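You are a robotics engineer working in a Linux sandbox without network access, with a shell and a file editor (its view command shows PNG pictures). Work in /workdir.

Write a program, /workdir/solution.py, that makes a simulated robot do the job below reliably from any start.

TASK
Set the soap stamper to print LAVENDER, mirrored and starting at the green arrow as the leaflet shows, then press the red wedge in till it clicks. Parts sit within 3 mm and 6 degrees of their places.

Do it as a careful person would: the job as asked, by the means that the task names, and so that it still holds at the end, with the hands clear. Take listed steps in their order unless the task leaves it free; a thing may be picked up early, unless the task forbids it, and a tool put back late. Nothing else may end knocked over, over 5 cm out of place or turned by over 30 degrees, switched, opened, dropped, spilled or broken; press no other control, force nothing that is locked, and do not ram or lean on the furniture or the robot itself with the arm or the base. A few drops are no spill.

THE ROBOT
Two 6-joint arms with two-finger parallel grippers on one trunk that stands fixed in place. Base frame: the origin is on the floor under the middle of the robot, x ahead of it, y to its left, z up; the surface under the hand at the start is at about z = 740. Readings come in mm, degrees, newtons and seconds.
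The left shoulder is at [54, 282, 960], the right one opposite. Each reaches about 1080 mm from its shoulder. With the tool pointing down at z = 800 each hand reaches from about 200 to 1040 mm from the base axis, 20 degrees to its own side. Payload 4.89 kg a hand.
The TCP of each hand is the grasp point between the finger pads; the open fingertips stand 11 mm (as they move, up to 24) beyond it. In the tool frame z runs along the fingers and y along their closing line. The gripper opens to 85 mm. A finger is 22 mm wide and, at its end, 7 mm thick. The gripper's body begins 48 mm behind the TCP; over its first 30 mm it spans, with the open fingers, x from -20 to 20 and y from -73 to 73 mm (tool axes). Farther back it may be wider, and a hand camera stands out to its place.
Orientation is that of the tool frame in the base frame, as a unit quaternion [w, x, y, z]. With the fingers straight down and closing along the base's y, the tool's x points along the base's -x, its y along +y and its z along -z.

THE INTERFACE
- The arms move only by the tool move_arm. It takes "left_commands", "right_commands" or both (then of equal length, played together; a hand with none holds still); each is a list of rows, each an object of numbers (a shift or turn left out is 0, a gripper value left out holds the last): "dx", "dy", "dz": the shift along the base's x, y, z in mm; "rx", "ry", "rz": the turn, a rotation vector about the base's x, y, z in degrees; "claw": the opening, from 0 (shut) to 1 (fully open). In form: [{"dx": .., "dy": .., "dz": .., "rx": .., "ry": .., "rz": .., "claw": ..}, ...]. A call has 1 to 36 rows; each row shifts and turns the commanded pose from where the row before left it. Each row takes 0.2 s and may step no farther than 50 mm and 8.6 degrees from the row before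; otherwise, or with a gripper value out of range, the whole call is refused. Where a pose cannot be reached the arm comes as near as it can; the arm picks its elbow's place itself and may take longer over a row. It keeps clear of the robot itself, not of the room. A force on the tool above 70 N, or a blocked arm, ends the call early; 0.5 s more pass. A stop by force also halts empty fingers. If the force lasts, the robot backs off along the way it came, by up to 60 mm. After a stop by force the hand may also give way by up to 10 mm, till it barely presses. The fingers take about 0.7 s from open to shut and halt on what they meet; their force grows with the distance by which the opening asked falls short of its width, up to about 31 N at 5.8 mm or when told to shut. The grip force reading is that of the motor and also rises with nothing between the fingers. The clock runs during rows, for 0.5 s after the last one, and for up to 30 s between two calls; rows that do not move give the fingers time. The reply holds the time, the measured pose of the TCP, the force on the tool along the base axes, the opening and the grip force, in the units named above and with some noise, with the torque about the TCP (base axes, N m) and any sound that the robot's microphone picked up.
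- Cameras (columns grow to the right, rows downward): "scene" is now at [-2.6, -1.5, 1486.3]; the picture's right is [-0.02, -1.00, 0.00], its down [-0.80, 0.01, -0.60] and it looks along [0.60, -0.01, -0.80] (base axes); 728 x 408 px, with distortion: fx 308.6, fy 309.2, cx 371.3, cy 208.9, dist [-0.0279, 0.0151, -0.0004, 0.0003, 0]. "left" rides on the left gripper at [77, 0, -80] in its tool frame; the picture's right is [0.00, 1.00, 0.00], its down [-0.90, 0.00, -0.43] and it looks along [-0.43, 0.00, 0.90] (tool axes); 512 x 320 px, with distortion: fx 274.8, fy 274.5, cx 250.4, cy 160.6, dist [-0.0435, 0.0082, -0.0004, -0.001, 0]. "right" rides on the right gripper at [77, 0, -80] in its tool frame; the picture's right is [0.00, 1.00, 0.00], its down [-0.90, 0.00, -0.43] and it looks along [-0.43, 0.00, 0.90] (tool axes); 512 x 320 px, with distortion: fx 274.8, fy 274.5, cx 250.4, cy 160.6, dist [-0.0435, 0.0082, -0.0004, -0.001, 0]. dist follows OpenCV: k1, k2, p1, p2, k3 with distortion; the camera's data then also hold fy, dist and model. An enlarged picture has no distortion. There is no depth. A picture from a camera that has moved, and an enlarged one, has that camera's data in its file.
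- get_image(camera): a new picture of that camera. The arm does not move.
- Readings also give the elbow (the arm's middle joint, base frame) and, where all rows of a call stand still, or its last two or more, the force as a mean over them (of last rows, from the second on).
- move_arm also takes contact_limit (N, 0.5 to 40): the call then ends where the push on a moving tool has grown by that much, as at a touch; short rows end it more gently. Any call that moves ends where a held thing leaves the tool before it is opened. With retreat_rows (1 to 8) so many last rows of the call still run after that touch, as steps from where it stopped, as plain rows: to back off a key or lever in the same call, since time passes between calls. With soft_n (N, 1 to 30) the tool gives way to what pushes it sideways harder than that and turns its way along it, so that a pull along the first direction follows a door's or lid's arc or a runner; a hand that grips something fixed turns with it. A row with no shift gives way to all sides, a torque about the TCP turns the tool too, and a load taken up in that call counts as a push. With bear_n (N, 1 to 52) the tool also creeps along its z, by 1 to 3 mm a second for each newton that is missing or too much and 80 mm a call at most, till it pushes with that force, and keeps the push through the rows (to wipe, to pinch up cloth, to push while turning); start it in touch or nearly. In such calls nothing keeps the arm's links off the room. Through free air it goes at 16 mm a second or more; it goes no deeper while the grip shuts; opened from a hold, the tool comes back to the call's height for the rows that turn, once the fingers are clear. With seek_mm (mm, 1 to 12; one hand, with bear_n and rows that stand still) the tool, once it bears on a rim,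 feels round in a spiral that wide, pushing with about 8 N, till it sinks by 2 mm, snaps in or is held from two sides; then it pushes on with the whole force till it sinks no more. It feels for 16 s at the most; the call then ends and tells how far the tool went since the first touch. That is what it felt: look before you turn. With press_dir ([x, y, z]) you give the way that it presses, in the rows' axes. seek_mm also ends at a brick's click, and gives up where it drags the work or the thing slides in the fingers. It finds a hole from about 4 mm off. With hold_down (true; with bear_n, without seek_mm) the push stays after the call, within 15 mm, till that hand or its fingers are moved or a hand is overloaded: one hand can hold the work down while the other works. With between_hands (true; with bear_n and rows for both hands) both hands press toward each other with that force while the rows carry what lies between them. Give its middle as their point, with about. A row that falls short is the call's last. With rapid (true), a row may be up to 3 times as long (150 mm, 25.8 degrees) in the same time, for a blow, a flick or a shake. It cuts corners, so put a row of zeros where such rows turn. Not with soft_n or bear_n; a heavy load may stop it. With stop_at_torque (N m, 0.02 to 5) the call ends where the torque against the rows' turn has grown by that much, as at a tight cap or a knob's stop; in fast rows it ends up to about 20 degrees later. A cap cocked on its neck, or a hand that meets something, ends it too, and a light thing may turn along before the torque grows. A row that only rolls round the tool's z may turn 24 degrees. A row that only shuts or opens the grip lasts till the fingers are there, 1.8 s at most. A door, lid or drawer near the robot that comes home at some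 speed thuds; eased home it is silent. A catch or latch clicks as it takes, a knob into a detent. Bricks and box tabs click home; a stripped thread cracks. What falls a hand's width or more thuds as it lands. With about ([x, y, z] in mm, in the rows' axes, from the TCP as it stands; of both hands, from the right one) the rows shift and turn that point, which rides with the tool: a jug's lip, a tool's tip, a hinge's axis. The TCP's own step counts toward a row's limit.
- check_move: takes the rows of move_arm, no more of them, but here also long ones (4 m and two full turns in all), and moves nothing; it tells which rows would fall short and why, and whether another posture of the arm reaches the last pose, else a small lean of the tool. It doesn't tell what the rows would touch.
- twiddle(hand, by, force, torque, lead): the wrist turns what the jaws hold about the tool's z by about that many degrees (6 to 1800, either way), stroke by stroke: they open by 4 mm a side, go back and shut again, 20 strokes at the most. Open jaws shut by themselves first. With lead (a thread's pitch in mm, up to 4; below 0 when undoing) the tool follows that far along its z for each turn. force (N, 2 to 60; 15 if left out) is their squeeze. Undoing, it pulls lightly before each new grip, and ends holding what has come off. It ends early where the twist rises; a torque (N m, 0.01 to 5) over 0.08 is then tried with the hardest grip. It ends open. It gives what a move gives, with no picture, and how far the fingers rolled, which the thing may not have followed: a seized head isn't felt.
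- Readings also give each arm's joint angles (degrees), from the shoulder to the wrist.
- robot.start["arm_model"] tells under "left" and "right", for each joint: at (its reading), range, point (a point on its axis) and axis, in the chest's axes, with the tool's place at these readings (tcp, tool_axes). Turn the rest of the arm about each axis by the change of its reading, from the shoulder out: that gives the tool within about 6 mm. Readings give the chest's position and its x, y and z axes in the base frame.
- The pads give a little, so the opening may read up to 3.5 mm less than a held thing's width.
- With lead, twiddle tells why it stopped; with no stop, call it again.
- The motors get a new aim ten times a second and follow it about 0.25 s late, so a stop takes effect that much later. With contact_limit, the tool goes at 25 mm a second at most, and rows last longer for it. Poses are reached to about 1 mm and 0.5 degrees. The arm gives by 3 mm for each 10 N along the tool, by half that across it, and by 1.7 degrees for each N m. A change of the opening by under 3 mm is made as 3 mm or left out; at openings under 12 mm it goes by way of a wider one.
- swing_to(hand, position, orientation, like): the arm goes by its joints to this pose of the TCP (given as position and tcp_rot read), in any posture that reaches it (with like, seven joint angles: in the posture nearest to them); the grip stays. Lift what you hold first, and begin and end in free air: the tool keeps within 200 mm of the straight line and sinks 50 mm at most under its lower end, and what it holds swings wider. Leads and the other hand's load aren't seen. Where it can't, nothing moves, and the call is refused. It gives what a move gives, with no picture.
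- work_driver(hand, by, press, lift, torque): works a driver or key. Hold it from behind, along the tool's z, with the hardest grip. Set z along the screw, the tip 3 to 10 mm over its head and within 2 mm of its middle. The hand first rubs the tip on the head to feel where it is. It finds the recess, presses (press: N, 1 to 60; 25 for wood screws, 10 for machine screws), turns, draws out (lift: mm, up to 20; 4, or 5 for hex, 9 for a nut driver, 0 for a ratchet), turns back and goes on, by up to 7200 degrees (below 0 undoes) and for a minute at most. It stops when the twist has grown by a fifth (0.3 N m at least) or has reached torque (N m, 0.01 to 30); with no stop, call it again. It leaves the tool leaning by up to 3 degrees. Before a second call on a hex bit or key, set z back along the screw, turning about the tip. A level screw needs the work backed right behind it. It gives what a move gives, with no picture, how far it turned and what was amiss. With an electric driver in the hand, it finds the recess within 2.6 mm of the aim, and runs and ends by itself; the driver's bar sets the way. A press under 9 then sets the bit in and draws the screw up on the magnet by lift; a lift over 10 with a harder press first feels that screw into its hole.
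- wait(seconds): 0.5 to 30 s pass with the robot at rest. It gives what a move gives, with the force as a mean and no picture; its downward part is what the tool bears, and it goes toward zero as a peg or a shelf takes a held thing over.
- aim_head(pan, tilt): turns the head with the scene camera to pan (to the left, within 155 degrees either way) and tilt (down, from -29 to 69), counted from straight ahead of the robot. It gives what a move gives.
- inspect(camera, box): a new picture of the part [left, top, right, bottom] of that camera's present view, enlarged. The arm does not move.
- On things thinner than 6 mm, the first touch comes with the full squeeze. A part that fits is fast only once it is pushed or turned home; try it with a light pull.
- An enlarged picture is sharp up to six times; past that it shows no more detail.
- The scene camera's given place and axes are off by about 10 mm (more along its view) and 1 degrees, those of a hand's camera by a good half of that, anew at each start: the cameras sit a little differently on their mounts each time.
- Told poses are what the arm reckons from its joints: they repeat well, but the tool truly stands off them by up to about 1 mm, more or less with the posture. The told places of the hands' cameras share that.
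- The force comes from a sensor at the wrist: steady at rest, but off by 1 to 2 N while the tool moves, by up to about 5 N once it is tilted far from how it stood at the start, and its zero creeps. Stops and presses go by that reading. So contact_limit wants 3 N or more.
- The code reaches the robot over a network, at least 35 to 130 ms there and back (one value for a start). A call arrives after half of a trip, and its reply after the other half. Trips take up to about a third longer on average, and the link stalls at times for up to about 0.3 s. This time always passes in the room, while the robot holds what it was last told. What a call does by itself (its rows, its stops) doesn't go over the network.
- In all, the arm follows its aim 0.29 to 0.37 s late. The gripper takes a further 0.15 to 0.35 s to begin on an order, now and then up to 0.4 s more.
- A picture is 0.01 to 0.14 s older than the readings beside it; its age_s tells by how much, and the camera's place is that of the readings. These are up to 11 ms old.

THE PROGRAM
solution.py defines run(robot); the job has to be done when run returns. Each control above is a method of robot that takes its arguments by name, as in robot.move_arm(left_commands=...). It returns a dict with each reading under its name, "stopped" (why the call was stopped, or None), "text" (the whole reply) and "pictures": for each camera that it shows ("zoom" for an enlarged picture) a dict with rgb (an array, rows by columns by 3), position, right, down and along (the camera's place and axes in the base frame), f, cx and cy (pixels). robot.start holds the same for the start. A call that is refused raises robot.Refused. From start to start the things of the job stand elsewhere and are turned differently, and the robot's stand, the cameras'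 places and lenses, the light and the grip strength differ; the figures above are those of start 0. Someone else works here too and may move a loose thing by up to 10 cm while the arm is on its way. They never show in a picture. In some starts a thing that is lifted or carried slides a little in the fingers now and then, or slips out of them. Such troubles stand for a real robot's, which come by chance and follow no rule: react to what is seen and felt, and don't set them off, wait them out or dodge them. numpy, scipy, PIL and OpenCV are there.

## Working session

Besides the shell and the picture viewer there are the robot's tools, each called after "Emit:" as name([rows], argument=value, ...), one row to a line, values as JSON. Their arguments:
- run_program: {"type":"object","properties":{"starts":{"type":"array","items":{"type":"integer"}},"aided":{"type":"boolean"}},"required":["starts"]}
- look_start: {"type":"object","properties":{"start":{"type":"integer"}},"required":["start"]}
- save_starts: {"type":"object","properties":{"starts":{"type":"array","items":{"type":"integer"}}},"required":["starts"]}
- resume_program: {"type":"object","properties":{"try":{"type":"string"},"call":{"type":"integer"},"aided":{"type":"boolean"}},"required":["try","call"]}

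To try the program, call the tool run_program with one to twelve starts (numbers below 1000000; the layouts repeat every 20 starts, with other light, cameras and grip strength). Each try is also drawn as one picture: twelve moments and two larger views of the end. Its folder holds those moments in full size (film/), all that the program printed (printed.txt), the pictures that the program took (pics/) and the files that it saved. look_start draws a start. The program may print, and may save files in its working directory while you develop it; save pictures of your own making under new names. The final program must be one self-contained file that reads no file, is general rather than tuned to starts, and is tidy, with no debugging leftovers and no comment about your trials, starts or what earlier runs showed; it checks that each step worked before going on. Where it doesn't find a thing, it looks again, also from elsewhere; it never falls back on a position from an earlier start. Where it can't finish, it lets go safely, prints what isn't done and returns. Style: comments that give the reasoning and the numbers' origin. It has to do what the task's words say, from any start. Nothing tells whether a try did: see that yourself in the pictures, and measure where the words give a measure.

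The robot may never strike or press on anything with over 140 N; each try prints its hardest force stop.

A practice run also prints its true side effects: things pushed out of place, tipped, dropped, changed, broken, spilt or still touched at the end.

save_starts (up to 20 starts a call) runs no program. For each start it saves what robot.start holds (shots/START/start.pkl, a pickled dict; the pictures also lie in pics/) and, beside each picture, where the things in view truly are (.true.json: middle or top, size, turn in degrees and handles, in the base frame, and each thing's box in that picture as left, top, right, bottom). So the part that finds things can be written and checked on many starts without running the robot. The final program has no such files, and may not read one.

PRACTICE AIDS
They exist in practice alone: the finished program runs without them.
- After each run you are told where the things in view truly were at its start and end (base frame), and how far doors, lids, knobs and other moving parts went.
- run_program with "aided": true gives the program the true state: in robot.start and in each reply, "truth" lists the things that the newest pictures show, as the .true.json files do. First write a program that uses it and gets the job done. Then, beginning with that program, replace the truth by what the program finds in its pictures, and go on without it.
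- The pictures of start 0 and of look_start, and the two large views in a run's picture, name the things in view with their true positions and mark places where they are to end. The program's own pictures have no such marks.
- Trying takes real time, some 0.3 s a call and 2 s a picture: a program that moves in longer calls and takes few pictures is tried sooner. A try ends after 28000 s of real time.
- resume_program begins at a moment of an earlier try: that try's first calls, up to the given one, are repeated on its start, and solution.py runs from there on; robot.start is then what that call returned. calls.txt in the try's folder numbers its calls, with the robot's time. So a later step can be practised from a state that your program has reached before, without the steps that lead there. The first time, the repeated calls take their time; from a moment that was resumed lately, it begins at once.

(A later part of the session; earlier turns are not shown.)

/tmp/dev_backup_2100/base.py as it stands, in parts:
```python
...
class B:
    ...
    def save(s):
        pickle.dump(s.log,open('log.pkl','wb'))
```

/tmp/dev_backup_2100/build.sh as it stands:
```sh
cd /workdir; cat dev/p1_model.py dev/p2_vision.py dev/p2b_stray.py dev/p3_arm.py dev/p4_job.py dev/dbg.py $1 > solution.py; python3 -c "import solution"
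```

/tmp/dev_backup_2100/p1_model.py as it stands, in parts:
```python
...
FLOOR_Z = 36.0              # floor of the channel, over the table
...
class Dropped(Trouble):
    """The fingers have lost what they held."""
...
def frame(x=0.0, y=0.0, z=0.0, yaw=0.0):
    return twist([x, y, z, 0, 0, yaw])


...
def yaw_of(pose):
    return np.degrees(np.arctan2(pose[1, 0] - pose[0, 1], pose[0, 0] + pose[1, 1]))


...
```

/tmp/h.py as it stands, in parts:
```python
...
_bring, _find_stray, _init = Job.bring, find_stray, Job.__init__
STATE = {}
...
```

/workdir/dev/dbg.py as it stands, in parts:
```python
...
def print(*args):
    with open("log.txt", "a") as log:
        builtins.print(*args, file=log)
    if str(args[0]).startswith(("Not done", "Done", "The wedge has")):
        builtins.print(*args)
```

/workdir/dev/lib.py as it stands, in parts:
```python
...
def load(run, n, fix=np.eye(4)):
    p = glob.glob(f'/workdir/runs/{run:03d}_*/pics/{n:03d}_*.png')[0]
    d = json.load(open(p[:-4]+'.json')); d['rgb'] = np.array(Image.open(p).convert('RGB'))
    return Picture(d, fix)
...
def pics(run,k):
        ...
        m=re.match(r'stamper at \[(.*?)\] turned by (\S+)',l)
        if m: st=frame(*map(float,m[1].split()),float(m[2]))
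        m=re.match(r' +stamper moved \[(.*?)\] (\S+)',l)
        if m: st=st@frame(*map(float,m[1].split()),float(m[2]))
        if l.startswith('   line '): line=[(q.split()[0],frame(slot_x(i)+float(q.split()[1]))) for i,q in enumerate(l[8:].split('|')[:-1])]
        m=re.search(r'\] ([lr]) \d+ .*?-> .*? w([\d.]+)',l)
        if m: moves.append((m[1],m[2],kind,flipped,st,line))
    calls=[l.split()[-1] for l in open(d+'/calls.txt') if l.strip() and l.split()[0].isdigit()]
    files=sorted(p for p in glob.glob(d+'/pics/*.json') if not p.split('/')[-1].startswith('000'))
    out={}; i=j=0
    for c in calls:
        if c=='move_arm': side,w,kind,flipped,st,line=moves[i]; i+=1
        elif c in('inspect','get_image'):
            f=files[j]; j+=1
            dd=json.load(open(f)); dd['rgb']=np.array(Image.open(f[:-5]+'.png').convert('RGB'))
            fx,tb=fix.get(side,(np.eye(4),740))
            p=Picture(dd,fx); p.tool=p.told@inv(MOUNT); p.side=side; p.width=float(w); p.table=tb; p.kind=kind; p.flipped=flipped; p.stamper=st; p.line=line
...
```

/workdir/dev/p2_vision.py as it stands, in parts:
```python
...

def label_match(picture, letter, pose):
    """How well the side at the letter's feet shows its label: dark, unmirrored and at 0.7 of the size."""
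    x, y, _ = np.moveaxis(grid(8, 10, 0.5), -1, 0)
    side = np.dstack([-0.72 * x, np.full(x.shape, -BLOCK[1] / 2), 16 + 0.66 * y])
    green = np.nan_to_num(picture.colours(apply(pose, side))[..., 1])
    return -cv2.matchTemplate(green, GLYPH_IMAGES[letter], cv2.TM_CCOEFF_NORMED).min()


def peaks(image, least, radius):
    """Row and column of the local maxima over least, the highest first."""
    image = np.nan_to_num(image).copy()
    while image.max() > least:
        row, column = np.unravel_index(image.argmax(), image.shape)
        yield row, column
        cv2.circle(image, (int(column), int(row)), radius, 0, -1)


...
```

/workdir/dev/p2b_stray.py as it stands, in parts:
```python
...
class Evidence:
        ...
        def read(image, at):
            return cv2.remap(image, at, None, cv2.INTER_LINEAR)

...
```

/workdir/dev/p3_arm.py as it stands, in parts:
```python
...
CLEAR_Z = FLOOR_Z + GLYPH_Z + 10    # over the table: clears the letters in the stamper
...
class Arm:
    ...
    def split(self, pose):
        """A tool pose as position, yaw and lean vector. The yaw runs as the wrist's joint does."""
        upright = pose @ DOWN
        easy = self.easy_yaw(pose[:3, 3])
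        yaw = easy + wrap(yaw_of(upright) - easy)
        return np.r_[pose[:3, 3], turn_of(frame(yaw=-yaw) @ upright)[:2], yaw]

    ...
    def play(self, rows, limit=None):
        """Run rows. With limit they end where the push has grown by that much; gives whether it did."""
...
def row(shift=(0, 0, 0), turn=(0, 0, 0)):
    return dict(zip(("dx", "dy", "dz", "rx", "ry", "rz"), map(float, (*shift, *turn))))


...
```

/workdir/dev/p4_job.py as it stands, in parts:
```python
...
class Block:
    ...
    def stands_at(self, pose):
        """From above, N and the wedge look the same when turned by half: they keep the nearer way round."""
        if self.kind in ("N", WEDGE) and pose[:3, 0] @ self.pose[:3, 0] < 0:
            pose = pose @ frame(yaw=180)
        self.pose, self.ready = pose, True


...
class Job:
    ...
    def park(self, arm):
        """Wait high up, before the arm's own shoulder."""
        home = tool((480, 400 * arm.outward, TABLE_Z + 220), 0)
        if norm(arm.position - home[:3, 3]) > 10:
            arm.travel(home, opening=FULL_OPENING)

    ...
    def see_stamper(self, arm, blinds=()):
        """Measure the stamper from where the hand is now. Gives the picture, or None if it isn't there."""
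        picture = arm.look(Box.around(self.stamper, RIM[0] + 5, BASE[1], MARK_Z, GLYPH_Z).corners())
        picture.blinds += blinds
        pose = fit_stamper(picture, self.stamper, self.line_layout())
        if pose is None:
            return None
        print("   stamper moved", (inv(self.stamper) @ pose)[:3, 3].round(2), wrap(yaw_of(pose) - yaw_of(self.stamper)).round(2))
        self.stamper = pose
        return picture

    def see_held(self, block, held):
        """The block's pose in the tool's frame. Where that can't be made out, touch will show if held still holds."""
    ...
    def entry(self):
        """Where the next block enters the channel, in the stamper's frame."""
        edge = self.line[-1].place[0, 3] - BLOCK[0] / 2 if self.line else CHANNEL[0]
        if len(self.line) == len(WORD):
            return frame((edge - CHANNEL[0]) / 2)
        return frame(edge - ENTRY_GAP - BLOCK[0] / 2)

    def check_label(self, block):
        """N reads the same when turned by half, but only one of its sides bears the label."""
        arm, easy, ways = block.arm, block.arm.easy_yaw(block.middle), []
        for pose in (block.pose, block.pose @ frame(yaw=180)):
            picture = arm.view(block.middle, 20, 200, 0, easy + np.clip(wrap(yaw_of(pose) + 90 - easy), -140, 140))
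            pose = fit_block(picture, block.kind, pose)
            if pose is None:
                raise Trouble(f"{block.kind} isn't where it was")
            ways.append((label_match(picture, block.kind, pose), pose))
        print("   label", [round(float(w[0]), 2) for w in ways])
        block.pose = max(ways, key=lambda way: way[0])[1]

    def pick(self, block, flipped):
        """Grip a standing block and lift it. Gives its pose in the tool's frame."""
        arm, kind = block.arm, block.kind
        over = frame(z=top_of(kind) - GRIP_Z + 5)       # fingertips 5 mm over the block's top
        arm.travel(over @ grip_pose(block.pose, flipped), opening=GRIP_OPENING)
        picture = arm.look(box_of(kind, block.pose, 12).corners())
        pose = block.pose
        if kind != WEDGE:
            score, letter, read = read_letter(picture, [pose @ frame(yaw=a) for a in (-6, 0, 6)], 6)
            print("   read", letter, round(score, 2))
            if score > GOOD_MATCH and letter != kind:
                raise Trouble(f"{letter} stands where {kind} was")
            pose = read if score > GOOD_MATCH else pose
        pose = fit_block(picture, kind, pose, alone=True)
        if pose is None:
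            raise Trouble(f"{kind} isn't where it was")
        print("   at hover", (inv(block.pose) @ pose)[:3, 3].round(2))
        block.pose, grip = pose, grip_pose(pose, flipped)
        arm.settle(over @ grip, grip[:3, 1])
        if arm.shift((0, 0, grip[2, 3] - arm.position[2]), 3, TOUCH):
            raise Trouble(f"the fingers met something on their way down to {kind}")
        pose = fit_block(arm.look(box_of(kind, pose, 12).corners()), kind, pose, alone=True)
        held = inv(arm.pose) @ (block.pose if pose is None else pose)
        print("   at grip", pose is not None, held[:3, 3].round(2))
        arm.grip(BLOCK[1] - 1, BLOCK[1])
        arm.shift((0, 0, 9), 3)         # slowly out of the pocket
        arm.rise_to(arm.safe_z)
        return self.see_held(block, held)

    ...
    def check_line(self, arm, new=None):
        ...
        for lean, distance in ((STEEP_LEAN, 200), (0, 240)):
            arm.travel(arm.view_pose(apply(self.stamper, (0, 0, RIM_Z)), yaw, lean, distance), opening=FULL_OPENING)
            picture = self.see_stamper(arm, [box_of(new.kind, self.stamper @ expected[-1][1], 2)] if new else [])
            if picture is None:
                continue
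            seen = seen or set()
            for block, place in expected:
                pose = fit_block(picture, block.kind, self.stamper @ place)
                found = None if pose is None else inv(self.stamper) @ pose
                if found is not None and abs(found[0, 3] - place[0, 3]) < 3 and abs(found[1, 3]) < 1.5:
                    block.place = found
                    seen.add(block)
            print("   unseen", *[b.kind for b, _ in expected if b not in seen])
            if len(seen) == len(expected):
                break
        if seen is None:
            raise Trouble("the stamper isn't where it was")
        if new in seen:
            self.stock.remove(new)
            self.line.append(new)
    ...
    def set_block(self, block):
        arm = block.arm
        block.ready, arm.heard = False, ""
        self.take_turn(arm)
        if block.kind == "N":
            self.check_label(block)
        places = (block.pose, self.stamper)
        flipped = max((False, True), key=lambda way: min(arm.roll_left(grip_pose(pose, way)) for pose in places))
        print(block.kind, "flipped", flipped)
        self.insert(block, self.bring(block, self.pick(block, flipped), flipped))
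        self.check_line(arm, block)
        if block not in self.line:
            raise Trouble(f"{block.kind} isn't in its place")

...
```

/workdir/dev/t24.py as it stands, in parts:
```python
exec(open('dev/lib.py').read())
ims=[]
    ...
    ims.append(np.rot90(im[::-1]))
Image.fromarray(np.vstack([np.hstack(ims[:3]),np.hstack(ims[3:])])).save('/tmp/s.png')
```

Emit:
run_program(starts=[18,1,10,19], aided=true)

```text
start 18: the program ran to its end; ended at 1695 s after 631 calls; force stops 0; side effects: none; picture: runs/018_start18/film.png
truly, at the start (base frame, mm): stamper block middle [583.0, 43.0, 763.0], turned -165.0 degrees; letter l block middle [595.0, 205.0, 761.0], turned -96.0 degrees; letter a block middle [655.0, 279.0, 761.0], turned -96.0 degrees; letter v block middle [585.0, -120.0, 761.0], turned -84.0 degrees; letter e block middle [603.0, 284.0, 761.0], turned -96.0 degrees; letter n block middle [637.0, -114.0, 761.0], turned -84.0 degrees; letter d block middle [651.0, 239.0, 761.0], turned -96.0 degrees; letter e block middle [647.0, 199.0, 761.0], turned -96.0 degrees; letter r block middle [645.0, -194.0, 761.0], turned -84.0 degrees; red wedge middle [593.0, -199.0, 759.0], turned -84.0 degrees; letter y block middle [589.0, -159.0, 761.0], turned -84.0 degrees; letter p block middle [641.0, -154.0, 761.0], turned -84.0 degrees; letter f block middle [599.0, 244.0, 761.0], turned -96.0 degrees; right type case middle [615.0, -157.0, 746.0], turned -84.0 degrees; left type case middle [625.0, 242.0, 746.0], turned -96.0 degrees; stamp leaflet middle [842.0, 89.0, 873.0], turned -88.0 degrees
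truly, at the end (base frame, mm): stamper block middle [583.0, 42.0, 763.0], turned -165.0 degrees; letter l block middle [525.0, 26.0, 789.0], turned -165.0 degrees; letter a block middle [539.0, 31.0, 789.0], turned -165.0 degrees; letter v block middle [554.0, 35.0, 789.0], turned -165.0 degrees; letter e block middle [568.0, 38.0, 789.0], turned -165.0 degrees; letter n block middle [583.0, 43.0, 789.0], turned -165.0 degrees; letter d block middle [597.0, 47.0, 789.0], turned -165.0 degrees; letter e block middle [612.0, 51.0, 789.0], turned -165.0 degrees; letter r block middle [626.0, 55.0, 789.0], turned -165.0 degrees; red wedge middle [641.0, 58.0, 788.0], turned -165.0 degrees; letter f block middle [599.0, 244.0, 761.0], turned -96.0 degrees; left type case middle [625.0, 242.0, 746.0], turned -96.0 degrees; letter y block middle [589.0, -159.0, 761.0], turned -84.0 degrees; right type case middle [615.0, -157.0, 746.0], turned -84.0 degrees; letter p block middle [641.0, -154.0, 761.0], turned -84.0 degrees
Done: the line reads LAVENDER, and the wedge has clicked

start 1: the program ran to its end; ended at 1652 s after 655 calls; force stops 0; side effects: none; picture: runs/018_start1/film.png
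truly, at the start (base frame, mm): stamper block middle [532.0, -43.0, 763.0], turned -29.0 degrees; letter l block middle [522.0, 152.0, 761.0], turned -94.0 degrees; letter a block middle [580.0, 228.0, 761.0], turned -94.0 degrees; letter v block middle [528.0, -162.0, 761.0], turned -92.0 degrees; letter e block middle [528.0, 232.0, 761.0], turned -94.0 degrees; letter n block middle [580.0, -164.0, 761.0], turned -92.0 degrees; letter d block middle [577.0, 188.0, 761.0], turned -94.0 degrees; letter e block middle [574.0, 148.0, 761.0], turned -94.0 degrees; letter r block middle [577.0, -243.0, 761.0], turned -92.0 degrees; red wedge middle [525.0, -242.0, 759.0], turned -92.0 degrees; letter y block middle [527.0, -202.0, 761.0], turned -92.0 degrees; letter p block middle [578.0, -203.0, 761.0], turned -92.0 degrees; right type case middle [553.0, -203.0, 746.0], turned -92.0 degrees; stamp leaflet middle [787.0, -79.0, 873.0], turned -92.0 degrees; letter f block middle [525.0, 192.0, 761.0], turned -94.0 degrees; left type case middle [551.0, 190.0, 746.0], turned -94.0 degrees
truly, at the end (base frame, mm): stamper block middle [532.0, -43.0, 763.0], turned -29.0 degrees; letter l block middle [585.0, -73.0, 789.0], turned -29.0 degrees; letter a block middle [572.0, -65.0, 789.0], turned -29.0 degrees; letter v block middle [559.0, -58.0, 789.0], turned -29.0 degrees; letter e block middle [546.0, -51.0, 789.0], turned -29.0 degrees; letter n block middle [532.0, -44.0, 789.0], turned -29.0 degrees; letter d block middle [520.0, -36.0, 789.0], turned -29.0 degrees; letter e block middle [506.0, -29.0, 789.0], turned -29.0 degrees; letter r block middle [493.0, -22.0, 789.0], turned -29.0 degrees; red wedge middle [480.0, -14.0, 788.0], turned 151.0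 degrees; letter y block middle [527.0, -202.0, 761.0], turned -92.0 degrees; letter f block middle [525.0, 192.0, 761.0], turned -94.0 degrees; letter p block middle [578.0, -203.0, 761.0], turned -92.0 degrees; right type case middle [553.0, -203.0, 746.0], turned -92.0 degrees; left type case middle [551.0, 190.0, 746.0], turned -94.0 degrees
Done: the line reads LAVENDER, and the wedge has clicked

start 10: the program ran to its end; ended at 1538 s after 606 calls; force stops 0; side effects: none; picture: runs/018_start10/film.png
truly, at the start (base frame, mm): stamper block middle [553.0, -1.0, 763.0], turned 179.0 degrees; letter l block middle [539.0, 162.0, 761.0], turned -91.0 degrees; letter a block middle [593.0, 241.0, 761.0], turned -91.0 degrees; letter v block middle [536.0, -165.0, 761.0], turned -90.0 degrees; letter e block middle [541.0, 242.0, 761.0], turned -91.0 degrees; letter n block middle [588.0, -165.0, 761.0], turned -90.0 degrees; letter d block middle [592.0, 201.0, 761.0], turned -91.0 degrees; letter e block middle [591.0, 161.0, 761.0], turned -91.0 degrees; letter r block middle [588.0, -245.0, 761.0], turned -90.0 degrees; red wedge middle [536.0, -245.0, 759.0], turned -90.0 degrees; letter y block middle [536.0, -205.0, 761.0], turned -90.0 degrees; letter p block middle [588.0, -205.0, 761.0], turned -90.0 degrees; right type case middle [562.0, -205.0, 746.0], turned -90.0 degrees; stamp leaflet middle [807.0, 15.0, 873.0], turned -83.0 degrees; letter f block middle [540.0, 202.0, 761.0], turned -91.0 degrees; left type case middle [566.0, 201.0, 746.0], turned -91.0 degrees
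truly, at the end (base frame, mm): stamper block middle [553.0, -1.0, 763.0], turned 179.0 degrees; letter l block middle [493.0, 0.0, 789.0], turned 179.0 degrees; letter a block middle [508.0, -1.0, 789.0], turned 179.0 degrees; letter v block middle [523.0, -1.0, 789.0], turned 179.0 degrees; letter e block middle [583.0, -2.0, 789.0], turned 179.0 degrees; letter n block middle [553.0, -2.0, 789.0], turned -1.0 degrees; letter d block middle [568.0, -2.0, 789.0], turned 179.0 degrees; letter e block middle [538.0, -1.0, 789.0], turned 179.0 degrees; letter r block middle [598.0, -2.0, 789.0], turned 179.0 degrees; red wedge middle [613.0, -3.0, 788.0], turned 180.0 degrees; letter y block middle [536.0, -205.0, 761.0], turned -90.0 degrees; letter f block middle [540.0, 202.0, 761.0], turned -91.0 degrees; letter p block middle [588.0, -205.0, 761.0], turned -90.0 degrees; right type case middle [562.0, -205.0, 746.0], turned -90.0 degrees; left type case middle [566.0, 201.0, 746.0], turned -91.0 degrees
Done: the line reads LAVENDER, and the wedge has clicked

start 19: the program ran to its end; ended at 1586 s after 611 calls; force stops 0; side effects: none; picture: runs/018_start19/film.png
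truly, at the start (base frame, mm): stamper block middle [568.0, -7.0, 763.0], turned -56.0 degrees; letter l block middle [537.0, 149.0, 761.0], turned -91.0 degrees; letter a block middle [591.0, 228.0, 761.0], turned -91.0 degrees; letter v block middle [526.0, -160.0, 761.0], turned -89.0 degrees; letter e block middle [539.0, 229.0, 761.0], turned -91.0 degrees; letter n block middle [578.0, -160.0, 761.0], turned -89.0 degrees; letter d block middle [590.0, 188.0, 761.0], turned -91.0 degrees; letter e block middle [589.0, 148.0, 761.0], turned -91.0 degrees; letter r block middle [579.0, -240.0, 761.0], turned -89.0 degrees; red wedge middle [527.0, -240.0, 759.0], turned -89.0 degrees; letter p block middle [578.0, -200.0, 761.0], turned -89.0 degrees; letter y block middle [526.0, -200.0, 761.0], turned -89.0 degrees; right type case middle [552.0, -200.0, 746.0], turned -89.0 degrees; letter f block middle [538.0, 189.0, 761.0], turned -91.0 degrees; left type case middle [564.0, 189.0, 746.0], turned -91.0 degrees; stamp leaflet middle [811.0, 81.0, 873.0], turned -80.0 degrees
truly, at the end (base frame, mm): stamper block middle [568.0, -7.0, 763.0], turned -56.0 degrees; letter l block middle [602.0, -56.0, 789.0], turned -56.0 degrees; letter a block middle [594.0, -44.0, 789.0], turned -56.0 degrees; letter v block middle [585.0, -32.0, 789.0], turned -56.0 degrees; letter e block middle [552.0, 18.0, 789.0], turned -56.0 degrees; letter n block middle [568.0, -7.0, 789.0], turned -56.0 degrees; letter d block middle [560.0, 6.0, 789.0], turned -56.0 degrees; letter e block middle [577.0, -19.0, 789.0], turned -56.0 degrees; letter r block middle [543.0, 30.0, 789.0], turned -56.0 degrees; red wedge middle [535.0, 44.0, 788.0], turned -57.0 degrees;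 letter y block middle [526.0, -200.0, 761.0], turned -89.0 degrees; letter f block middle [538.0, 189.0, 761.0], turned -91.0 degrees; letter p block middle [578.0, -200.0, 761.0], turned -89.0 degrees; right type case middle [552.0, -200.0, 746.0], turned -89.0 degrees; left type case middle [564.0, 189.0, 746.0], turned -91.0 degrees
Done: the line reads LAVENDER, and the wedge has clicked
```

```bash
cd /workdir; for s in 18 1 10 19; do echo == $s; grep  "SABO\|stray\|plan\|Trouble\|label\|unseen [A-Zw]" runs/018_start$s/log.txt | cut -c1-150 | uniq | tr '\n' ';' | sed 's/  */ /g; s/SABO/\nSABO/g; s/Trouble: let go on purpose;//g'; echo; done; grep -v "^      " runs/018_start10/log.txt | grep -A40 "^N flipped" | cut -c1-170 | head -50
```

```text
== 18

SABOTAGE A [ 4.9 8. 36.4 -3.2]; unseen A; stray [562.3 37.4 786.1] [-0.98 -0.15 -0.12] 0.34; stray [562. 37.2 787.7] [0.99 0.13 0.02] 0.43; plan 12.3; stray [473.8 313.8 750. ] [ 0.02 -1. -0.01] 0.55; stray [473.7 313.4 751.5] [-0.01 -1. 0.02] 0.71; stray [473.6 310.5 752.7] [-0. -0.01 1. ] 0.54;
SABOTAGE E [ 4.8 2.4 36.4 16.4]; unseen E; stray [581.6 45.9 789. ] [ 0.51 -0.73 0.44] 0.28; stray [577.5 41.1 792.2] [ 0.74 -0.49 0.47] 0.49; plan 6.0; stray [474.6 317.5 750.6] [ 0.14 0.99 -0.02] 0.53; stray [475.1 318.4 751.6] [-0.17 -0.99 -0.01] 0.66; label [0.82, 0.73];
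SABOTAGE E [29.4 2.1 36.4 14.2]; unseen N D E; stray [626.5 62.3 794.5] [-0.76 0.2 -0.62] 0.24; stray [625.4 47.4 791.2] [-0.97 -0.25 -0.05] 0.24; stray [590.5 45.5 816.2] [-0.23 -0.16 0.96] 0.44; stray [598.2 39.6 817.9] [-0.27 -0.36 0.89] 0.34; plan 12.2;Trouble: the fingers shut to 0.0 mm, which isn't the block's width; unseen E; stray [600.1 -39.8 750.3] [-0.03 0.14 -0.99] 0.58; stray [600. -41.6 751.2] [0.57 0.82 0.02] 0.76; plan 13.4; stray [474.1 311.8 750.6] [ 0.01 -1. -0.01] 0.55; stray [474. 311.7 751.7] [-0. -1. 0.03] 0.7; stray [474.2 308.6 753.6] [ 0.03 -0.02 1. ] 0.52;
SABOTAGE wedge [-7.6 -0.3 36.4 -3.7]; unseen wedge; stray [648.9 61.7 797.2] [0.06 0.01 1. ] 0.54; stray [649.4 62.1 798.2] [-0.01 -0.03 1. ] 0.56; plan 13.1;
== 1

SABOTAGE V [-21.4 23. 36.4 -15.3]; unseen V; stray [612.7 57.2 749.8] [0.78 0.62 0.06] 0.63; stray [612.4 57.1 750.9] [0.78 0.63 0.01] 0.69; plan 13.4; stray [ 401.1 -273.1 749.4] [-0. 1. 0.02] 0.64; stray [ 400.8 -273.1 751. ] [0.01 1. 0.03] 0.74;Trouble: the block slipped out of the right hand; unseen V; stray [ 393. -244.9 749.1] [-0.38 0.92 0.05] 0.62; stray [ 393. -245.3 750.6] [-0.38 0.93 0.03] 0.72;
SABOTAGE E [ 28.2 -10.1 36.4 1.1]; unseen E; stray [ 547. -118.5 754.1] [-0.01 -0.02 -1. ] 0.59; stray [ 547. -117.5 754.4] [-0.01 -0.03 -1. ] 0.72; plan 13.3; stray [400.4 258. 752.7] [-0.02 0.01 -1. ] 0.57; stray [399.9 258.1 754.4] [-0.01 -0. -1. ] 0.66; stray [400.3 259.1 748.9] [ 0. -1. 0.03] 0.56; stray [400.2 258.8 750.1] [-0.01 -1. 0.02] 0.71; label [0.88, 0.59];
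SABOTAGE R [ 5.4 -3.8 36.4 -3.5]; unseen R; stray [478.8 -13.8 789.3] [-0.65 0.07 -0.76] 0.26; stray [483. -16.9 789.2] [-0.74 0.56 0.38] 0.39; plan 3.0; stray [ 400.3 -276.9 746.9] [-0.25 0.97 -0.04] 0.66; stray [ 400. -276.8 747.8] [-0.26 0.97 -0.01] 0.76;
SABOTAGE wedge [16.2 -4. 36.4 8.8]; unseen R wedge; stray [490.8 -25.4 813.3] [-0.06 -0.07 1. ] 0.32; stray [490.6 -25.5 814.1] [-0.03 -0.03 1. ] 0.33; plan 13.2;
== 10

SABOTAGE L [ 0. 5.5 36.4 1.6]; unseen L; stray [407.2 -12.1 747.1] [0.34 0.93 0.15] 0.55; stray [407. -12.8 747.6] [0.29 0.94 0.18] 0.78; plan 12.9; stray [415.2 270.8 747.6] [0.02 1. 0.03] 0.57; stray [415. 271.4 748.9] [-0.01 -1. 0.02] 0.69; label [0.79, 0.06];
SABOTAGE N [23.7 3. 36.4 3.9]; unseen E N; stray [569.7 8.2 794.5] [-1. 0.02 0.05] 0.3; stray [561.9 9.2 790.9] [-0.8 -0.57 0.2 ] 0.27; stray [538.9 -3.5 815.4] [-0.31 -0.04 0.95] 0.38; stray [538.6 -2. 816.5] [-0.28 -0.18 0.94] 0.39; plan 11.6; label [0.91, 0.9];
SABOTAGE D [ 3.8 -10.1 36.4 -10.1]; unseen D; stray [589.8 10.6 793. ] [0.87 0.49 0.05] 0.38; stray [589.8 10.6 795.1] [0.89 0.46 0.08] 0.49; plan 13.0; stray [413.3 267.8 747.3] [ 0.01 1. -0.03] 0.56; stray [413.4 268.8 749.2] [ 0. -1. 0.03] 0.65;
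SABOTAGE R [-23.7 10.9 36.4 -3.4]; unseen R; stray [698.2 -10.8 746.3] [-0.8 -0.6 0.02] 0.67; stray [697.7 -10.8 748.2] [-0.79 -0.61 -0.01] 0.76; plan 13.3; stray [ 411.4 -275.1 747.6] [0.01 1. 0.02] 0.68; stray [ 411.4 -275.3 747.9] [0.01 1. 0.02] 0.77;
== 19
 label [0.9, 0.6];
SABOTAGE D [-18.4 -4.3 36.4 -1.4]; unseen D; stray [548.7 28.5 791.2] [0.54 0.4 0.74] 0.31; stray [551.3 31.2 789.5] [0.39 0.23 0.89] 0.63; plan 13.0; stray [420.5 263.1 749.9] [0.8 0.59 0.09] 0.52; stray [420.4 262.7 751.6] [0.82 0.57 0.04] 0.63; plan 13.3; stray [415.2 260.5 750.7] [ 0.03 -1. 0.04] 0.51; stray [415.2 260.2 751.7] [ 0. -1. 0.03] 0.65;
SABOTAGE E [-19.7 -14.2 36.4 -19.9]; unseen E; stray [528.8 29.5 798.8] [0.01 0.01 1. ] 0.59; stray [528.8 29.5 799.5] [-0.01 0.02 1. ] 0.91; plan 13.4;
SABOTAGE R [36.1 9. 36.4 19.1]; unseen R; stray [622.7 49.6 749.2] [-0.61 -0.79 0.05] 0.62; stray [622.2 49.6 748.8] [-0.59 -0.81 0. ] 0.61; plan 13.2;Trouble: the block slipped out of the right hand; unseen R; stray [ 411.3 -257.1 749.5] [-0.09 1. 0.03] 0.65; stray [ 411.5 -257.6 749.6] [-0.08 1. 0. ] 0.66;
SABOTAGE wedge [-9.4 3.6 36.4 14.3]; unseen wedge; stray [476.3 147.4 746.3] [-0.36 0.93 -0.1 ] 0.73; stray [477. 147.6 746.2] [-0.34 0.94 0.01] 0.67; plan 12.9; stray [ 401.1 -267.7 745.9] [ 0.01 1. -0. ] 0.75; stray [ 401.6 -268.3 746.2] [-0. 1. -0.01] 0.66;
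N flipped True
   read N 0.95
   at hover [0.58 0.28 0.  ]
   at grip True [ 6.59  0.26 37.3 ]
   held True [6.6, -0.1, 37.2] tip -0.3 change 0.3
SABOTAGE N [23.7  3.  36.4  3.9]
Trouble: let go on purpose
stamper at [553.   -2.7 776.5] turned by 178.7
   stamper moved [-0.11 -0.14  0.17] 0.05
   unseen E N
   stamper moved [ 0.52 -0.2   0.1 ] -0.02
   unseen E N
   line L 0.12 0.17 -0.1 | A 0.11 0.26 0.0 | V 0.12 0.10 -0.3 | E 0.28 0.17 0.2 |
   restock
   TRUTH [([535.0, -3.0, 815.0], 0, -177.0)]
   stray [569.7   8.2 794.5] [-1.    0.02  0.05] 0.3
   restock
   TRUTH [([535.0, -3.0, 815.0], 0, -177.0)]
   stray [561.9   9.2 790.9] [-0.8  -0.57  0.2 ] 0.27
   restock
   TRUTH [([535.0, -3.0, 815.0], 0, -177.0)]
   stray [538.9  -3.5 815.4] [-0.31 -0.04  0.95] 0.38
   restock
   TRUTH [([535.0, -3.0, 815.0], 0, -177.0)]
   stray [538.6  -2.  816.5] [-0.28 -0.18  0.94] 0.39
   plan 11.6
   restock Y N wedge
   stamper moved [-0.37  0.11 -0.1 ] -0.02
   unseen
   line L 0.19 0.20 -0.0 | A 0.14 0.26 -0.0 | V 0.13 -0.00 -0.2 | E 0.19 0.25 0.2 |
   label [0.91, 0.9]
N flipped False
   read N 0.94
   at hover [-0.13  0.24  0.  ]
   at grip True [-6.18 -0.49 36.75]
   held True [-6.1, -0.1, 36.8] tip -0.7 change 0.4
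   held True [-6.0, 0.1, 36.7] tip -0.8 change 0.2
   stamper moved [-0.22  0.07 -0.25] -0.01
   held True [-6.1, 0.1, 36.5] tip -0.4 change 0.2
   over [-1.92 -0.04 13.18] -1.8060573799467194
   seated True [-2.05 -0.07  0.6 ]
   slid [0.05 0.41 1.25]
   stamper moved [0.33 0.18 0.44] 0.03
   unseen
   line L 0.17 0.25 -0.2 | A 0.10 0.24 -0.3 | V 0.11 0.07 -0.2 | E 0.20 0.31 -0.1 | N 0.03 0.29 -0.4 |
D flipped True
   read D 0.94
   at hover [ 0.25 -0.12  0.  ]
   at grip True [ 6.74  0.08 37.59]
   held True [6.7, 0.3, 37.5] tip 0.4 change 0.3
```

```bash
cd /workdir && cat > dev/t25.py <<'EOF'
exec(open('dev/lib.py').read())
ims=[]
for k in (18,1,10,19):
    d=f'runs/018_start{k}'
    fs=sorted(glob.glob(d+'/pics/*.json'))
    for f in fs:
        dd=json.load(open(f))
        if 'scene' in f or abs(dd['along'][2]+0.902)>0.01 or dd['f']<800 or not 930<dd['position'][2]<950 or dd['position'][1]>-60: continue
        im=np.array(Image.open(f[:-5]+'.png').convert('RGB'))[40:280,136:376].copy()
        cv2.putText(im,f"{k} {f.split('/')[-1][:3]}",(2,14),0,0.5,(255,255,255)); ims.append(im)
print(len(ims))
while len(ims)%6: ims.append(ims[0]*0)
Image.fromarray(np.vstack([np.hstack(ims[i:i+6]) for i in range(0,len(ims),6)])).save('/tmp/s.png')
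EOF
python3 dev/t25.py
```

```text
11
```

View /tmp/s.png

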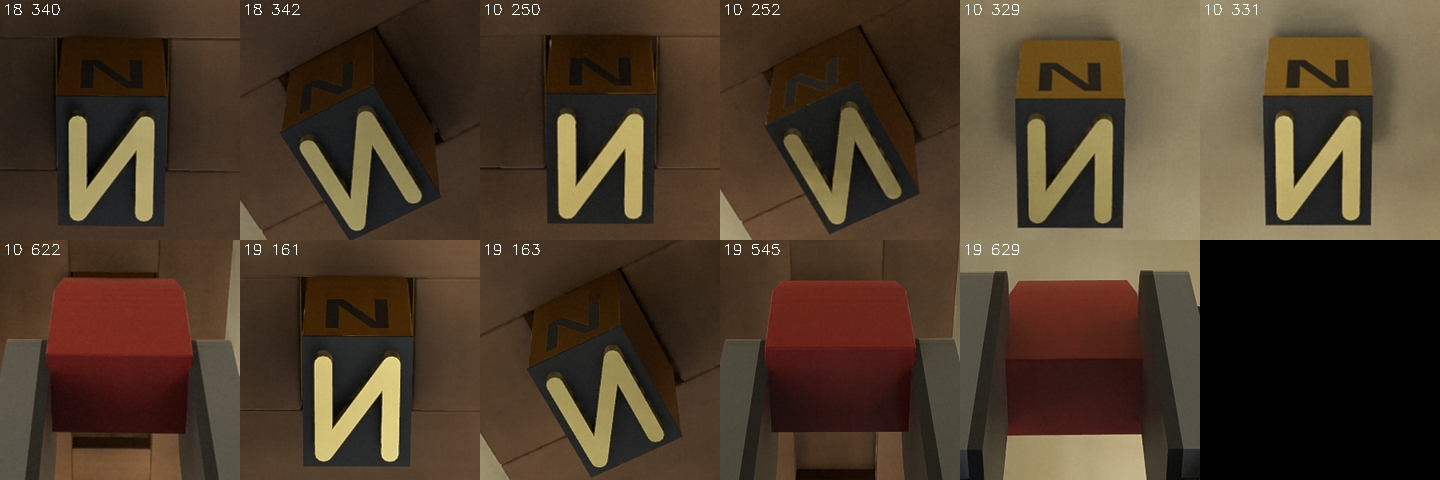

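```bash
cd /workdir && python3 - <<'EOF'
p='dev/p2_vision.py'; s=open(p).read()
def rep(a,b):
    global s
    assert s.count(a)==1,(s.count(a),a)
    s=s.replace(a,b)
a=s.index("def label_match"); b=s.index("def peaks(")
s=s[:a]+s[b:]
open(p,'w').write(s)
p='dev/p4_job.py'; s=open(p).read()
a=s.index("    def check_label"); b=s.index("    def pick(")
s=s[:a]+s[b:]
rep('''        if block.kind == "N":
            self.check_label(block)
''','')
rep("From above, N and the wedge look the same when turned by half: they keep the nearer way round.","N and the wedge are the same when turned by half, so they keep the way round that they had.")
rep('''                found = None if pose is None else inv(self.stamper) @ pose
                if found is not None and abs(found[0, 3] - place[0, 3]) < 3 and abs(found[1, 3]) < 1.5:
                    block.place = found
''','''                if pose is None:
                    continue
                # The channel leaves a seated block 0.4 mm and 3 degrees of play; the rest is for measuring.
                found = inv(self.stamper) @ pose
                if abs(found[0, 3] - place[0, 3]) < 3 and abs(found[1, 3]) < 1.5 and abs(yaw_of(found)) < 4.5:
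                    block.place = found
''')
open(p,'w').write(s)
EOF
cat > dev/h_carry.py <<'EOF'


def bring(self, block, held, flipped):
    arm, rng = block.arm, STATE["rng"]
    n = len(self.line)
    if n in STATE["slots"]:
        STATE["slots"].discard(n)
        way = (self.stamper @ self.entry() @ frame(z=CLEAR_Z - FLOOR_Z) @ inv(held))[:3, 3] - arm.position
        count = int(norm(way) / 25)
        k = int(rng.uniform(0, 1) ** 1.5 * (count - 1))
        rows = [row(way / count, rng.normal(size=3) * (1, 1, 3)) for _ in range(min(count, k + 4))]
        rows[k]["claw"] = 0.5
        arm.holding = False
        arm.play(rows)
        print("SABOTAGE", block.kind, k, count)
        raise Dropped("let go on purpose")
    return _bring(self, block, held, flipped)


_set = Job.set_block


def set_block(self, block):
    rng, n = STATE["rng"], len(self.line)
    moves = STATE.setdefault("moves", dict(zip(rng.choice(9, 2, replace=False).tolist(), ("case", "stamper"))))
    what = moves.pop(n, None)
    if what:
        a = rng.uniform(0, 6.28)
        at = (block.arm.case if what == "case" else self.stamper)[:3, 3]
        d = rng.uniform(20, 100)
        move = frame(*at) @ frame(d * np.cos(a), d * np.sin(a), 0, rng.uniform(-25, 25)) @ frame(*-at)
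        print("SABOTAGE belief", what, round(d))
        if what == "case":
            block.arm.case = move @ block.arm.case
            for b in self.stock:
                if b.arm is block.arm:
                    b.pose = move @ b.pose
        else:
            self.stamper = move @ self.stamper
    return _set(self, block)


Job.bring, Job.set_block = bring, set_block
EOF
(cat dev/h_drop.py dev/h_carry.py; echo "SEED, SLOTS, COUNT, SPREAD = 1, [0,1,2,3,4,5,7,8], 4, 12") > /tmp/h.py; sh dev/build.sh /tmp/h.py
```

```text
(no output)
```

Emit:
run_program(starts=[6,8,9,17], aided=true)

```text
start 6: the program ran to its end; ended at 1353 s after 589 calls; force stops 0; side effects: none; picture: runs/019_start6/film.png
truly, at the start (base frame, mm): stamper block middle [558.0, -14.0, 763.0], turned 50.0 degrees; letter l block middle [549.0, 158.0, 761.0], turned -88.0 degrees; letter a block middle [598.0, 240.0, 761.0], turned -88.0 degrees; letter v block middle [547.0, -167.0, 761.0], turned -97.0 degrees; letter e block middle [546.0, 238.0, 761.0], turned -88.0 degrees; letter n block middle [598.0, -173.0, 761.0], turned -97.0 degrees; letter d block middle [599.0, 200.0, 761.0], turned -88.0 degrees; letter e block middle [601.0, 160.0, 761.0], turned -88.0 degrees; letter r block middle [589.0, -252.0, 761.0], turned -97.0 degrees; red wedge middle [537.0, -246.0, 759.0], turned -97.0 degrees; letter y block middle [542.0, -207.0, 761.0], turned -97.0 degrees; letter p block middle [593.0, -213.0, 761.0], turned -97.0 degrees; right type case middle [568.0, -210.0, 746.0], turned -97.0 degrees; stamp leaflet middle [827.0, -38.0, 873.0], turned -80.0 degrees; letter f block middle [547.0, 198.0, 761.0], turned -88.0 degrees; left type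 case middle [573.0, 199.0, 746.0], turned -88.0 degrees
truly, at the end (base frame, mm): stamper block middle [558.0, -14.0, 763.0], turned 50.0 degrees; letter l block middle [597.0, 32.0, 789.0], turned 50.0 degrees; letter a block middle [587.0, 21.0, 789.0], turned 50.0 degrees; letter v block middle [577.0, 10.0, 789.0], turned 50.0 degrees; letter e block middle [539.0, -37.0, 789.0], turned 50.0 degrees; letter n block middle [558.0, -14.0, 789.0], turned -130.0 degrees; letter d block middle [548.0, -25.0, 789.0], turned 50.0 degrees; letter e block middle [568.0, -2.0, 789.0], turned 50.0 degrees; letter r block middle [529.0, -48.0, 789.0], turned 49.0 degrees; red wedge middle [519.0, -60.0, 788.0], turned 50.0 degrees; letter y block middle [542.0, -207.0, 761.0], turned -97.0 degrees; letter f block middle [547.0, 198.0, 761.0], turned -88.0 degrees; letter p block middle [593.0, -213.0, 761.0], turned -97.0 degrees; right type case middle [568.0, -210.0, 746.0], turned -97.0 degrees; left type case middle [573.0, 199.0, 746.0], turned -88.0 degrees
Done: the line reads LAVENDER, and the wedge has clicked

start 8: the program ran to its end; ended at 1690 s after 754 calls; force stops 0; side effects: none; picture: runs/019_start8/film.png
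truly, at the start (base frame, mm): stamper block middle [578.0, -28.0, 763.0], turned 155.0 degrees; letter l block middle [534.0, 153.0, 761.0], turned -93.0 degrees; letter a block middle [590.0, 230.0, 761.0], turned -93.0 degrees; letter v block middle [542.0, -162.0, 761.0], turned -86.0 degrees; letter e block middle [538.0, 233.0, 761.0], turned -93.0 degrees; letter n block middle [594.0, -158.0, 761.0], turned -86.0 degrees; letter d block middle [588.0, 190.0, 761.0], turned -93.0 degrees; letter e block middle [586.0, 150.0, 761.0], turned -93.0 degrees; letter r block middle [600.0, -238.0, 761.0], turned -86.0 degrees; red wedge middle [548.0, -242.0, 759.0], turned -86.0 degrees; letter y block middle [545.0, -202.0, 761.0], turned -86.0 degrees; letter p block middle [597.0, -198.0, 761.0], turned -86.0 degrees; right type case middle [571.0, -200.0, 746.0], turned -86.0 degrees; letter f block middle [536.0, 193.0, 761.0], turned -93.0 degrees; left type case middle [562.0, 191.0, 746.0], turned -93.0 degrees; stamp leaflet middle [811.0, 73.0, 873.0], turned -88.0 degrees
truly, at the end (base frame, mm): stamper block middle [578.0, -28.0, 763.0], turned 155.0 degrees; letter l block middle [523.0, -3.0, 789.0], turned 155.0 degrees; letter a block middle [537.0, -9.0, 789.0], turned 155.0 degrees; letter v block middle [550.0, -15.0, 789.0], turned 155.0 degrees; letter e block middle [564.0, -21.0, 789.0], turned 155.0 degrees; letter n block middle [578.0, -28.0, 789.0], turned 155.0 degrees; letter d block middle [591.0, -34.0, 789.0], turned 155.0 degrees; letter e block middle [605.0, -41.0, 789.0], turned 155.0 degrees; letter r block middle [618.0, -47.0, 789.0], turned 155.0 degrees; red wedge middle [633.0, -53.0, 788.0], turned 155.0 degrees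; letter y block middle [545.0, -202.0, 761.0], turned -86.0 degrees; letter f block middle [536.0, 193.0, 761.0], turned -93.0 degrees; right type case middle [571.0, -200.0, 746.0], turned -86.0 degrees; letter p block middle [597.0, -198.0, 761.0], turned -86.0 degrees; left type case middle [562.0, 191.0, 746.0], turned -93.0 degrees
Done: the line reads LAVENDER, and the wedge has clicked

start 9: the program ran to its end; ended at 1158 s after 512 calls; force stops 0; side effects: none; picture: runs/019_start9/film.png
truly, at the start (base frame, mm): stamper block middle [615.0, -101.0, 763.0], turned -6.0 degrees; letter l block middle [573.0, 53.0, 761.0], turned -88.0 degrees; letter a block middle [623.0, 135.0, 761.0], turned -88.0 degrees; letter v block middle [584.0, -266.0, 761.0], turned -80.0 degrees; letter e block middle [571.0, 133.0, 761.0], turned -88.0 degrees; letter n block middle [635.0, -257.0, 761.0], turned -80.0 degrees; letter d block middle [624.0, 95.0, 761.0], turned -88.0 degrees; letter e block middle [625.0, 55.0, 761.0], turned -88.0 degrees; letter r block middle [649.0, -336.0, 761.0], turned -80.0 degrees; red wedge middle [598.0, -345.0, 759.0], turned -80.0 degrees; letter f block middle [572.0, 93.0, 761.0], turned -88.0 degrees; left type case middle [598.0, 94.0, 746.0], turned -88.0 degrees; letter y block middle [591.0, -306.0, 761.0], turned -80.0 degrees; letter p block middle [642.0, -297.0, 761.0], turned -80.0 degrees; right type case middle [616.0, -301.0, 746.0], turned -80.0 degrees; stamp leaflet middle [839.0, -8.0, 873.0], turned -89.0 degrees
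truly, at the end (base frame, mm): stamper block middle [615.0, -101.0, 763.0], turned -6.0 degrees; letter l block middle [675.0, -107.0, 789.0], turned -6.0 degrees; letter a block middle [660.0, -106.0, 789.0], turned -6.0 degrees; letter v block middle [645.0, -104.0, 789.0], turned -6.0 degrees; letter e block middle [630.0, -103.0, 789.0], turned -6.0 degrees; letter n block middle [615.0, -101.0, 789.0], turned -6.0 degrees; letter d block middle [600.0, -100.0, 789.0], turned -6.0 degrees; letter e block middle [585.0, -98.0, 789.0], turned -6.0 degrees; letter r block middle [570.0, -97.0, 789.0], turned -6.0 degrees; red wedge middle [555.0, -95.0, 788.0], turned -6.0 degrees; letter y block middle [591.0, -306.0, 761.0], turned -80.0 degrees; right type case middle [616.0, -301.0, 746.0], turned -80.0 degrees; letter p block middle [642.0, -297.0, 761.0], turned -80.0 degrees; letter f block middle [572.0, 93.0, 761.0], turned -88.0 degrees; left type case middle [598.0, 94.0, 746.0], turned -88.0 degrees
Done: the line reads LAVENDER, and the wedge has clicked

start 17: the program ran to its end; ended at 1292 s after 575 calls; force stops 0; side effects: none; picture: runs/019_start17/film.png
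truly, at the start (base frame, mm): stamper block middle [578.0, 3.0, 763.0], turned 47.0 degrees; letter l block middle [540.0, 154.0, 761.0], turned -95.0 degrees; letter a block middle [598.0, 229.0, 761.0], turned -95.0 degrees; letter v block middle [537.0, -173.0, 761.0], turned -79.0 degrees; letter e block middle [547.0, 234.0, 761.0], turned -95.0 degrees; letter n block middle [588.0, -163.0, 761.0], turned -79.0 degrees; letter d block middle [595.0, 189.0, 761.0], turned -95.0 degrees; letter e block middle [591.0, 149.0, 761.0], turned -95.0 degrees; letter r block middle [603.0, -242.0, 761.0], turned -79.0 degrees; red wedge middle [552.0, -252.0, 759.0], turned -79.0 degrees; letter f block middle [543.0, 194.0, 761.0], turned -95.0 degrees; left type case middle [569.0, 191.0, 746.0], turned -95.0 degrees; letter p block middle [596.0, -203.0, 761.0], turned -79.0 degrees; letter y block middle [544.0, -212.0, 761.0], turned -79.0 degrees; right type case middle [570.0, -208.0, 746.0], turned -79.0 degrees; stamp leaflet middle [838.0, -88.0, 873.0], turned -87.0 degrees
truly, at the end (base frame, mm): stamper block middle [578.0, 3.0, 763.0], turned 47.0 degrees; letter l block middle [619.0, 47.0, 789.0], turned 47.0 degrees; letter a block middle [609.0, 36.0, 789.0], turned 47.0 degrees; letter v block middle [598.0, 25.0, 789.0], turned 47.0 degrees; letter e block middle [588.0, 14.0, 789.0], turned 47.0 degrees; letter n block middle [578.0, 3.0, 789.0], turned -133.0 degrees; letter d block middle [568.0, -8.0, 789.0], turned 47.0 degrees; letter e block middle [558.0, -19.0, 789.0], turned 47.0 degrees; letter r block middle [547.0, -29.0, 789.0], turned 47.0 degrees; red wedge middle [536.0, -41.0, 788.0], turned 47.0 degrees; letter y block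 middle [544.0, -212.0, 761.0], turned -79.0 degrees; letter f block middle [543.0, 193.0, 761.0], turned -96.0 degrees; right type case middle [570.0, -208.0, 746.0], turned -79.0 degrees; letter p block middle [596.0, -203.0, 761.0], turned -79.0 degrees; left type case middle [569.0, 191.0, 746.0], turned -95.0 degrees
Done: the line reads LAVENDER, and the wedge has clicked
```

```bash
cd /workdir; cat > dev/brief.sh <<'EOF'
for d in "$@"; do echo "== $d"; grep  "SABO\|stray\|plan\|Trouble\|unseen [A-Zw]" $d/log.txt | cut -c1-150 | uniq | sed 's/stray .*\] \(0\.[0-9]*\|1\.[0-9]*\)$/s\1/' | tr '\n' ';' | sed 's/  */ /g; s/SABO/\nSABO/g; s/Trouble: let go on purpose;//g'; echo; done
EOF
sh dev/brief.sh runs/019_*; grep -h "snap" runs/01[6-9]*/log.txt | sed 's/.*F\[/F[/' | cut -c1-80 | head -20
```

```text
== runs/019_start17

SABOTAGE L 0 5; unseen L;
SABOTAGE belief stamper 92;Trouble: the stamper isn't where it was; unseen A;
SABOTAGE belief case 74;Trouble: E isn't where it was; unseen E;
SABOTAGE E 1 9; unseen E; s0.7; s0.75; plan 13.3; s0.61; s0.77;
SABOTAGE N 0 6; unseen N; s0.67; s0.72; plan 13.2; s0.68; s0.71;
SABOTAGE R 2 8; unseen R;
== runs/019_start6

SABOTAGE N 0 6; unseen N; s0.63; s0.78; plan 13.4; s0.64; s0.77;
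SABOTAGE belief case 93;Trouble: D isn't where it was; unseen D;
SABOTAGE D 3 9; unseen D; s0.66; s0.68; plan 13.4; s0.57; s0.72;
SABOTAGE belief stamper 25;Trouble: the stamper isn't where it was; unseen E;
SABOTAGE R 3 8; unseen R;
SABOTAGE wedge 0 7; unseen wedge; plan 13.4; s0.69;
== runs/019_start8
Trouble: the block slipped out of the left hand; unseen A;
SABOTAGE A 6 10; unseen A; s0.59; s0.71; plan 13.3;Trouble: the fingers shut to 0.0 mm, which isn't the block's width; unseen A; s0.58; s0.72; plan 13.1; s0.49; s0.61;
SABOTAGE belief case 44;Trouble: V isn't where it was; unseen V;
SABOTAGE V 2 5; unseen V;
SABOTAGE belief stamper 61;Trouble: the stamper isn't where it was; unseen E;
SABOTAGE R 0 7; unseen R; plan 12.2;Trouble: the block slipped out of the right hand; unseen R; s0.65; s0.73;
SABOTAGE wedge 1 8; unseen wedge; plan 13.4; s0.66;Trouble: the block slipped out of the right hand; unseen wedge;Trouble: the block slipped out of the right hand; unseen wedge; s0.72; s0.72; plan 13.3; s0.73; s0.71;
== runs/019_start9

SABOTAGE L 5 7; unseen L; s0.69; s0.67; plan 13.3; s0.69; s0.75;
SABOTAGE belief stamper 85;
SABOTAGE A 0 10; unseen A;
SABOTAGE belief case 62;Trouble: N isn't where it was; unseen N;
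SABOTAGE D 4 8; unseen D;
SABOTAGE R 6 10; unseen R; s0.62; s0.79; plan 13.4; s0.65; s0.76;
F[-2.5, -2.9, 14.6] w0.0 g27.8  ['heard: snap']
F[-3.7, -1.5, 14.7] w0.0 g30.5  ['heard: snap']
F[-3.8, -2.6, 14.7] w0.0 g19.7  ['heard: snap']
F[-3.1, -3.0, 13.9] w0.0 g33.7  ['heard: snap']
F[-2.3, -2.1, 13.2] w0.0 g17.5  ['heard: snap']
F[-3.1, -1.4, 13.6] w0.0 g22.5  ['heard: snap']
F[-3.4, -2.4, 16.5] w0.0 g32.7  ['heard: snap']
F[0.1, -1.6, 15.5] w0.0 g23.2  ['heard: snap']
F[-2.2, -1.4, 15.3] w0.0 g21.1  ['heard: snap']
F[1.2, -0.6, 14.6] w0.0 g14.6  ['heard: snap']
F[-1.1, 0.1, 13.7] w0.0 g22.0  ['heard: snap']
F[-2.7, 0.2, 14.2] w0.0 g13.8  ['heard: snap']
F[-4.2, -2.5, 14.7] w0.0 g30.2  ['heard: snap']
F[-1.8, -1.4, 15.3] w0.0 g23.3  ['heard: snap']
F[0.9, -1.5, 14.3] w0.0 g23.7  ['heard: snap']
F[-2.4, -2.5, 15.6] w0.0 g28.7  ['heard: snap']
```

```bash
cd /workdir && grep -n "shut to 0.0" -B16 -A3 runs/019_start8/log.txt | cut -c1-220; grep -A60 "shut to 0.0" runs/019_start8/log.txt | grep "TRUTH\|stray" | head -4
```

```text
129-      [257.9] l 18 [86.9, -7.5, -0.5, -120.0]  -> [590.7, 7.3, 938.5] F[-0.6, -1.0, -0.2] w85.0 g0.1  
130-   restock
131-   TRUTH [([563.0, 78.0, 747.0], 90, -88.0)]
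132-   stray [562.7  77.7 746.3] [-0.03  1.    0.07] 0.59
133-      [278.6] l 36 [-24.3, 19.1, -7.9, 248.3]  -> [566.5, 27.6, 931.0] F[-0.8, -0.6, 0.0] w85.0 g0.0  
134-      [282.9] l 18 [-48.3, 71.6, -0.4, -119.7]  -> [518.8, 100.0, 931.4] F[-0.3, -1.2, -0.8] w85.0 g0.0  
135-      [287.5] l 19 [87.1, 4.6, -0.8, -120.2]  -> [605.9, 104.4, 931.7] F[-0.9, -1.4, -0.3] w85.0 g0.1  
136-   restock
137-   TRUTH [([563.0, 78.0, 747.0], 90, -88.0)]
138-   stray [562.3  77.1 748.4] [-0.04  1.    0.03] 0.71
139-   plan 13.3
140-      [299.4] l 10 [-42.5, -28.6, -81.8, 53.4]  -> [563.5, 76.0, 850.2] F[-0.3, -0.9, 0.4] w35.6 g0.1  
141-      [303.4] l 15 [-0.1, -0.2, -61.7, 0.1] {'contact_limit': 6} -> [563.1, 75.8, 789.0] F[-0.7, 0.0, 0.0] w35.6 g0.0  
142-      [307.1] l 15 [0.0, 0.0, -22.5, 0.0] {'contact_limit': 6.0} -> [563.7, 75.5, 766.6] F[-0.7, -1.3, 0.4] w35.6 g0.1  
143-      [308.6] l 1 [0, 0, 0, 0]  -> [563.4, 75.8, 765.8] F[-0.4, -0.3, 1.2] w0.0 g27.8  
144-      [310.1] l 1 [0, 0, 0, 0]  -> [563.4, 75.8, 765.8] F[-0.1, 0.1, 0.6] w36.0 g0.0  
145:Trouble: the fingers shut to 0.0 mm, which isn't the block's width
146-      [313.0] l 11 [0.0, 0.0, 84.1, 0.0]  -> [563.2, 75.6, 849.8] F[-0.1, -1.0, 0.2] w36.0 g0.1  
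147-      [315.7] l 10 [-44.7, -64.8, 156.2, 58.4]  -> [518.2, 11.5, 1006.0] F[-1.1, -1.2, -0.6] w85.3 g0.0  
148-      [318.1] l 7 [71.2, -44.1, -117.1, 0.0]  -> [589.6, -33.1, 889.0] F[-0.7, -0.7, 1.7] w85.3 g0.0  
   TRUTH [([633.0, 48.0, 747.0], 90, -86.0)]
   stray [632.8  46.4 747.6] [-0.04  1.   -0.04] 0.58
   TRUTH [([633.0, 48.0, 747.0], 90, -86.0)]
   stray [632.9  46.6 748.5] [-0.04  1.    0.03] 0.72
```

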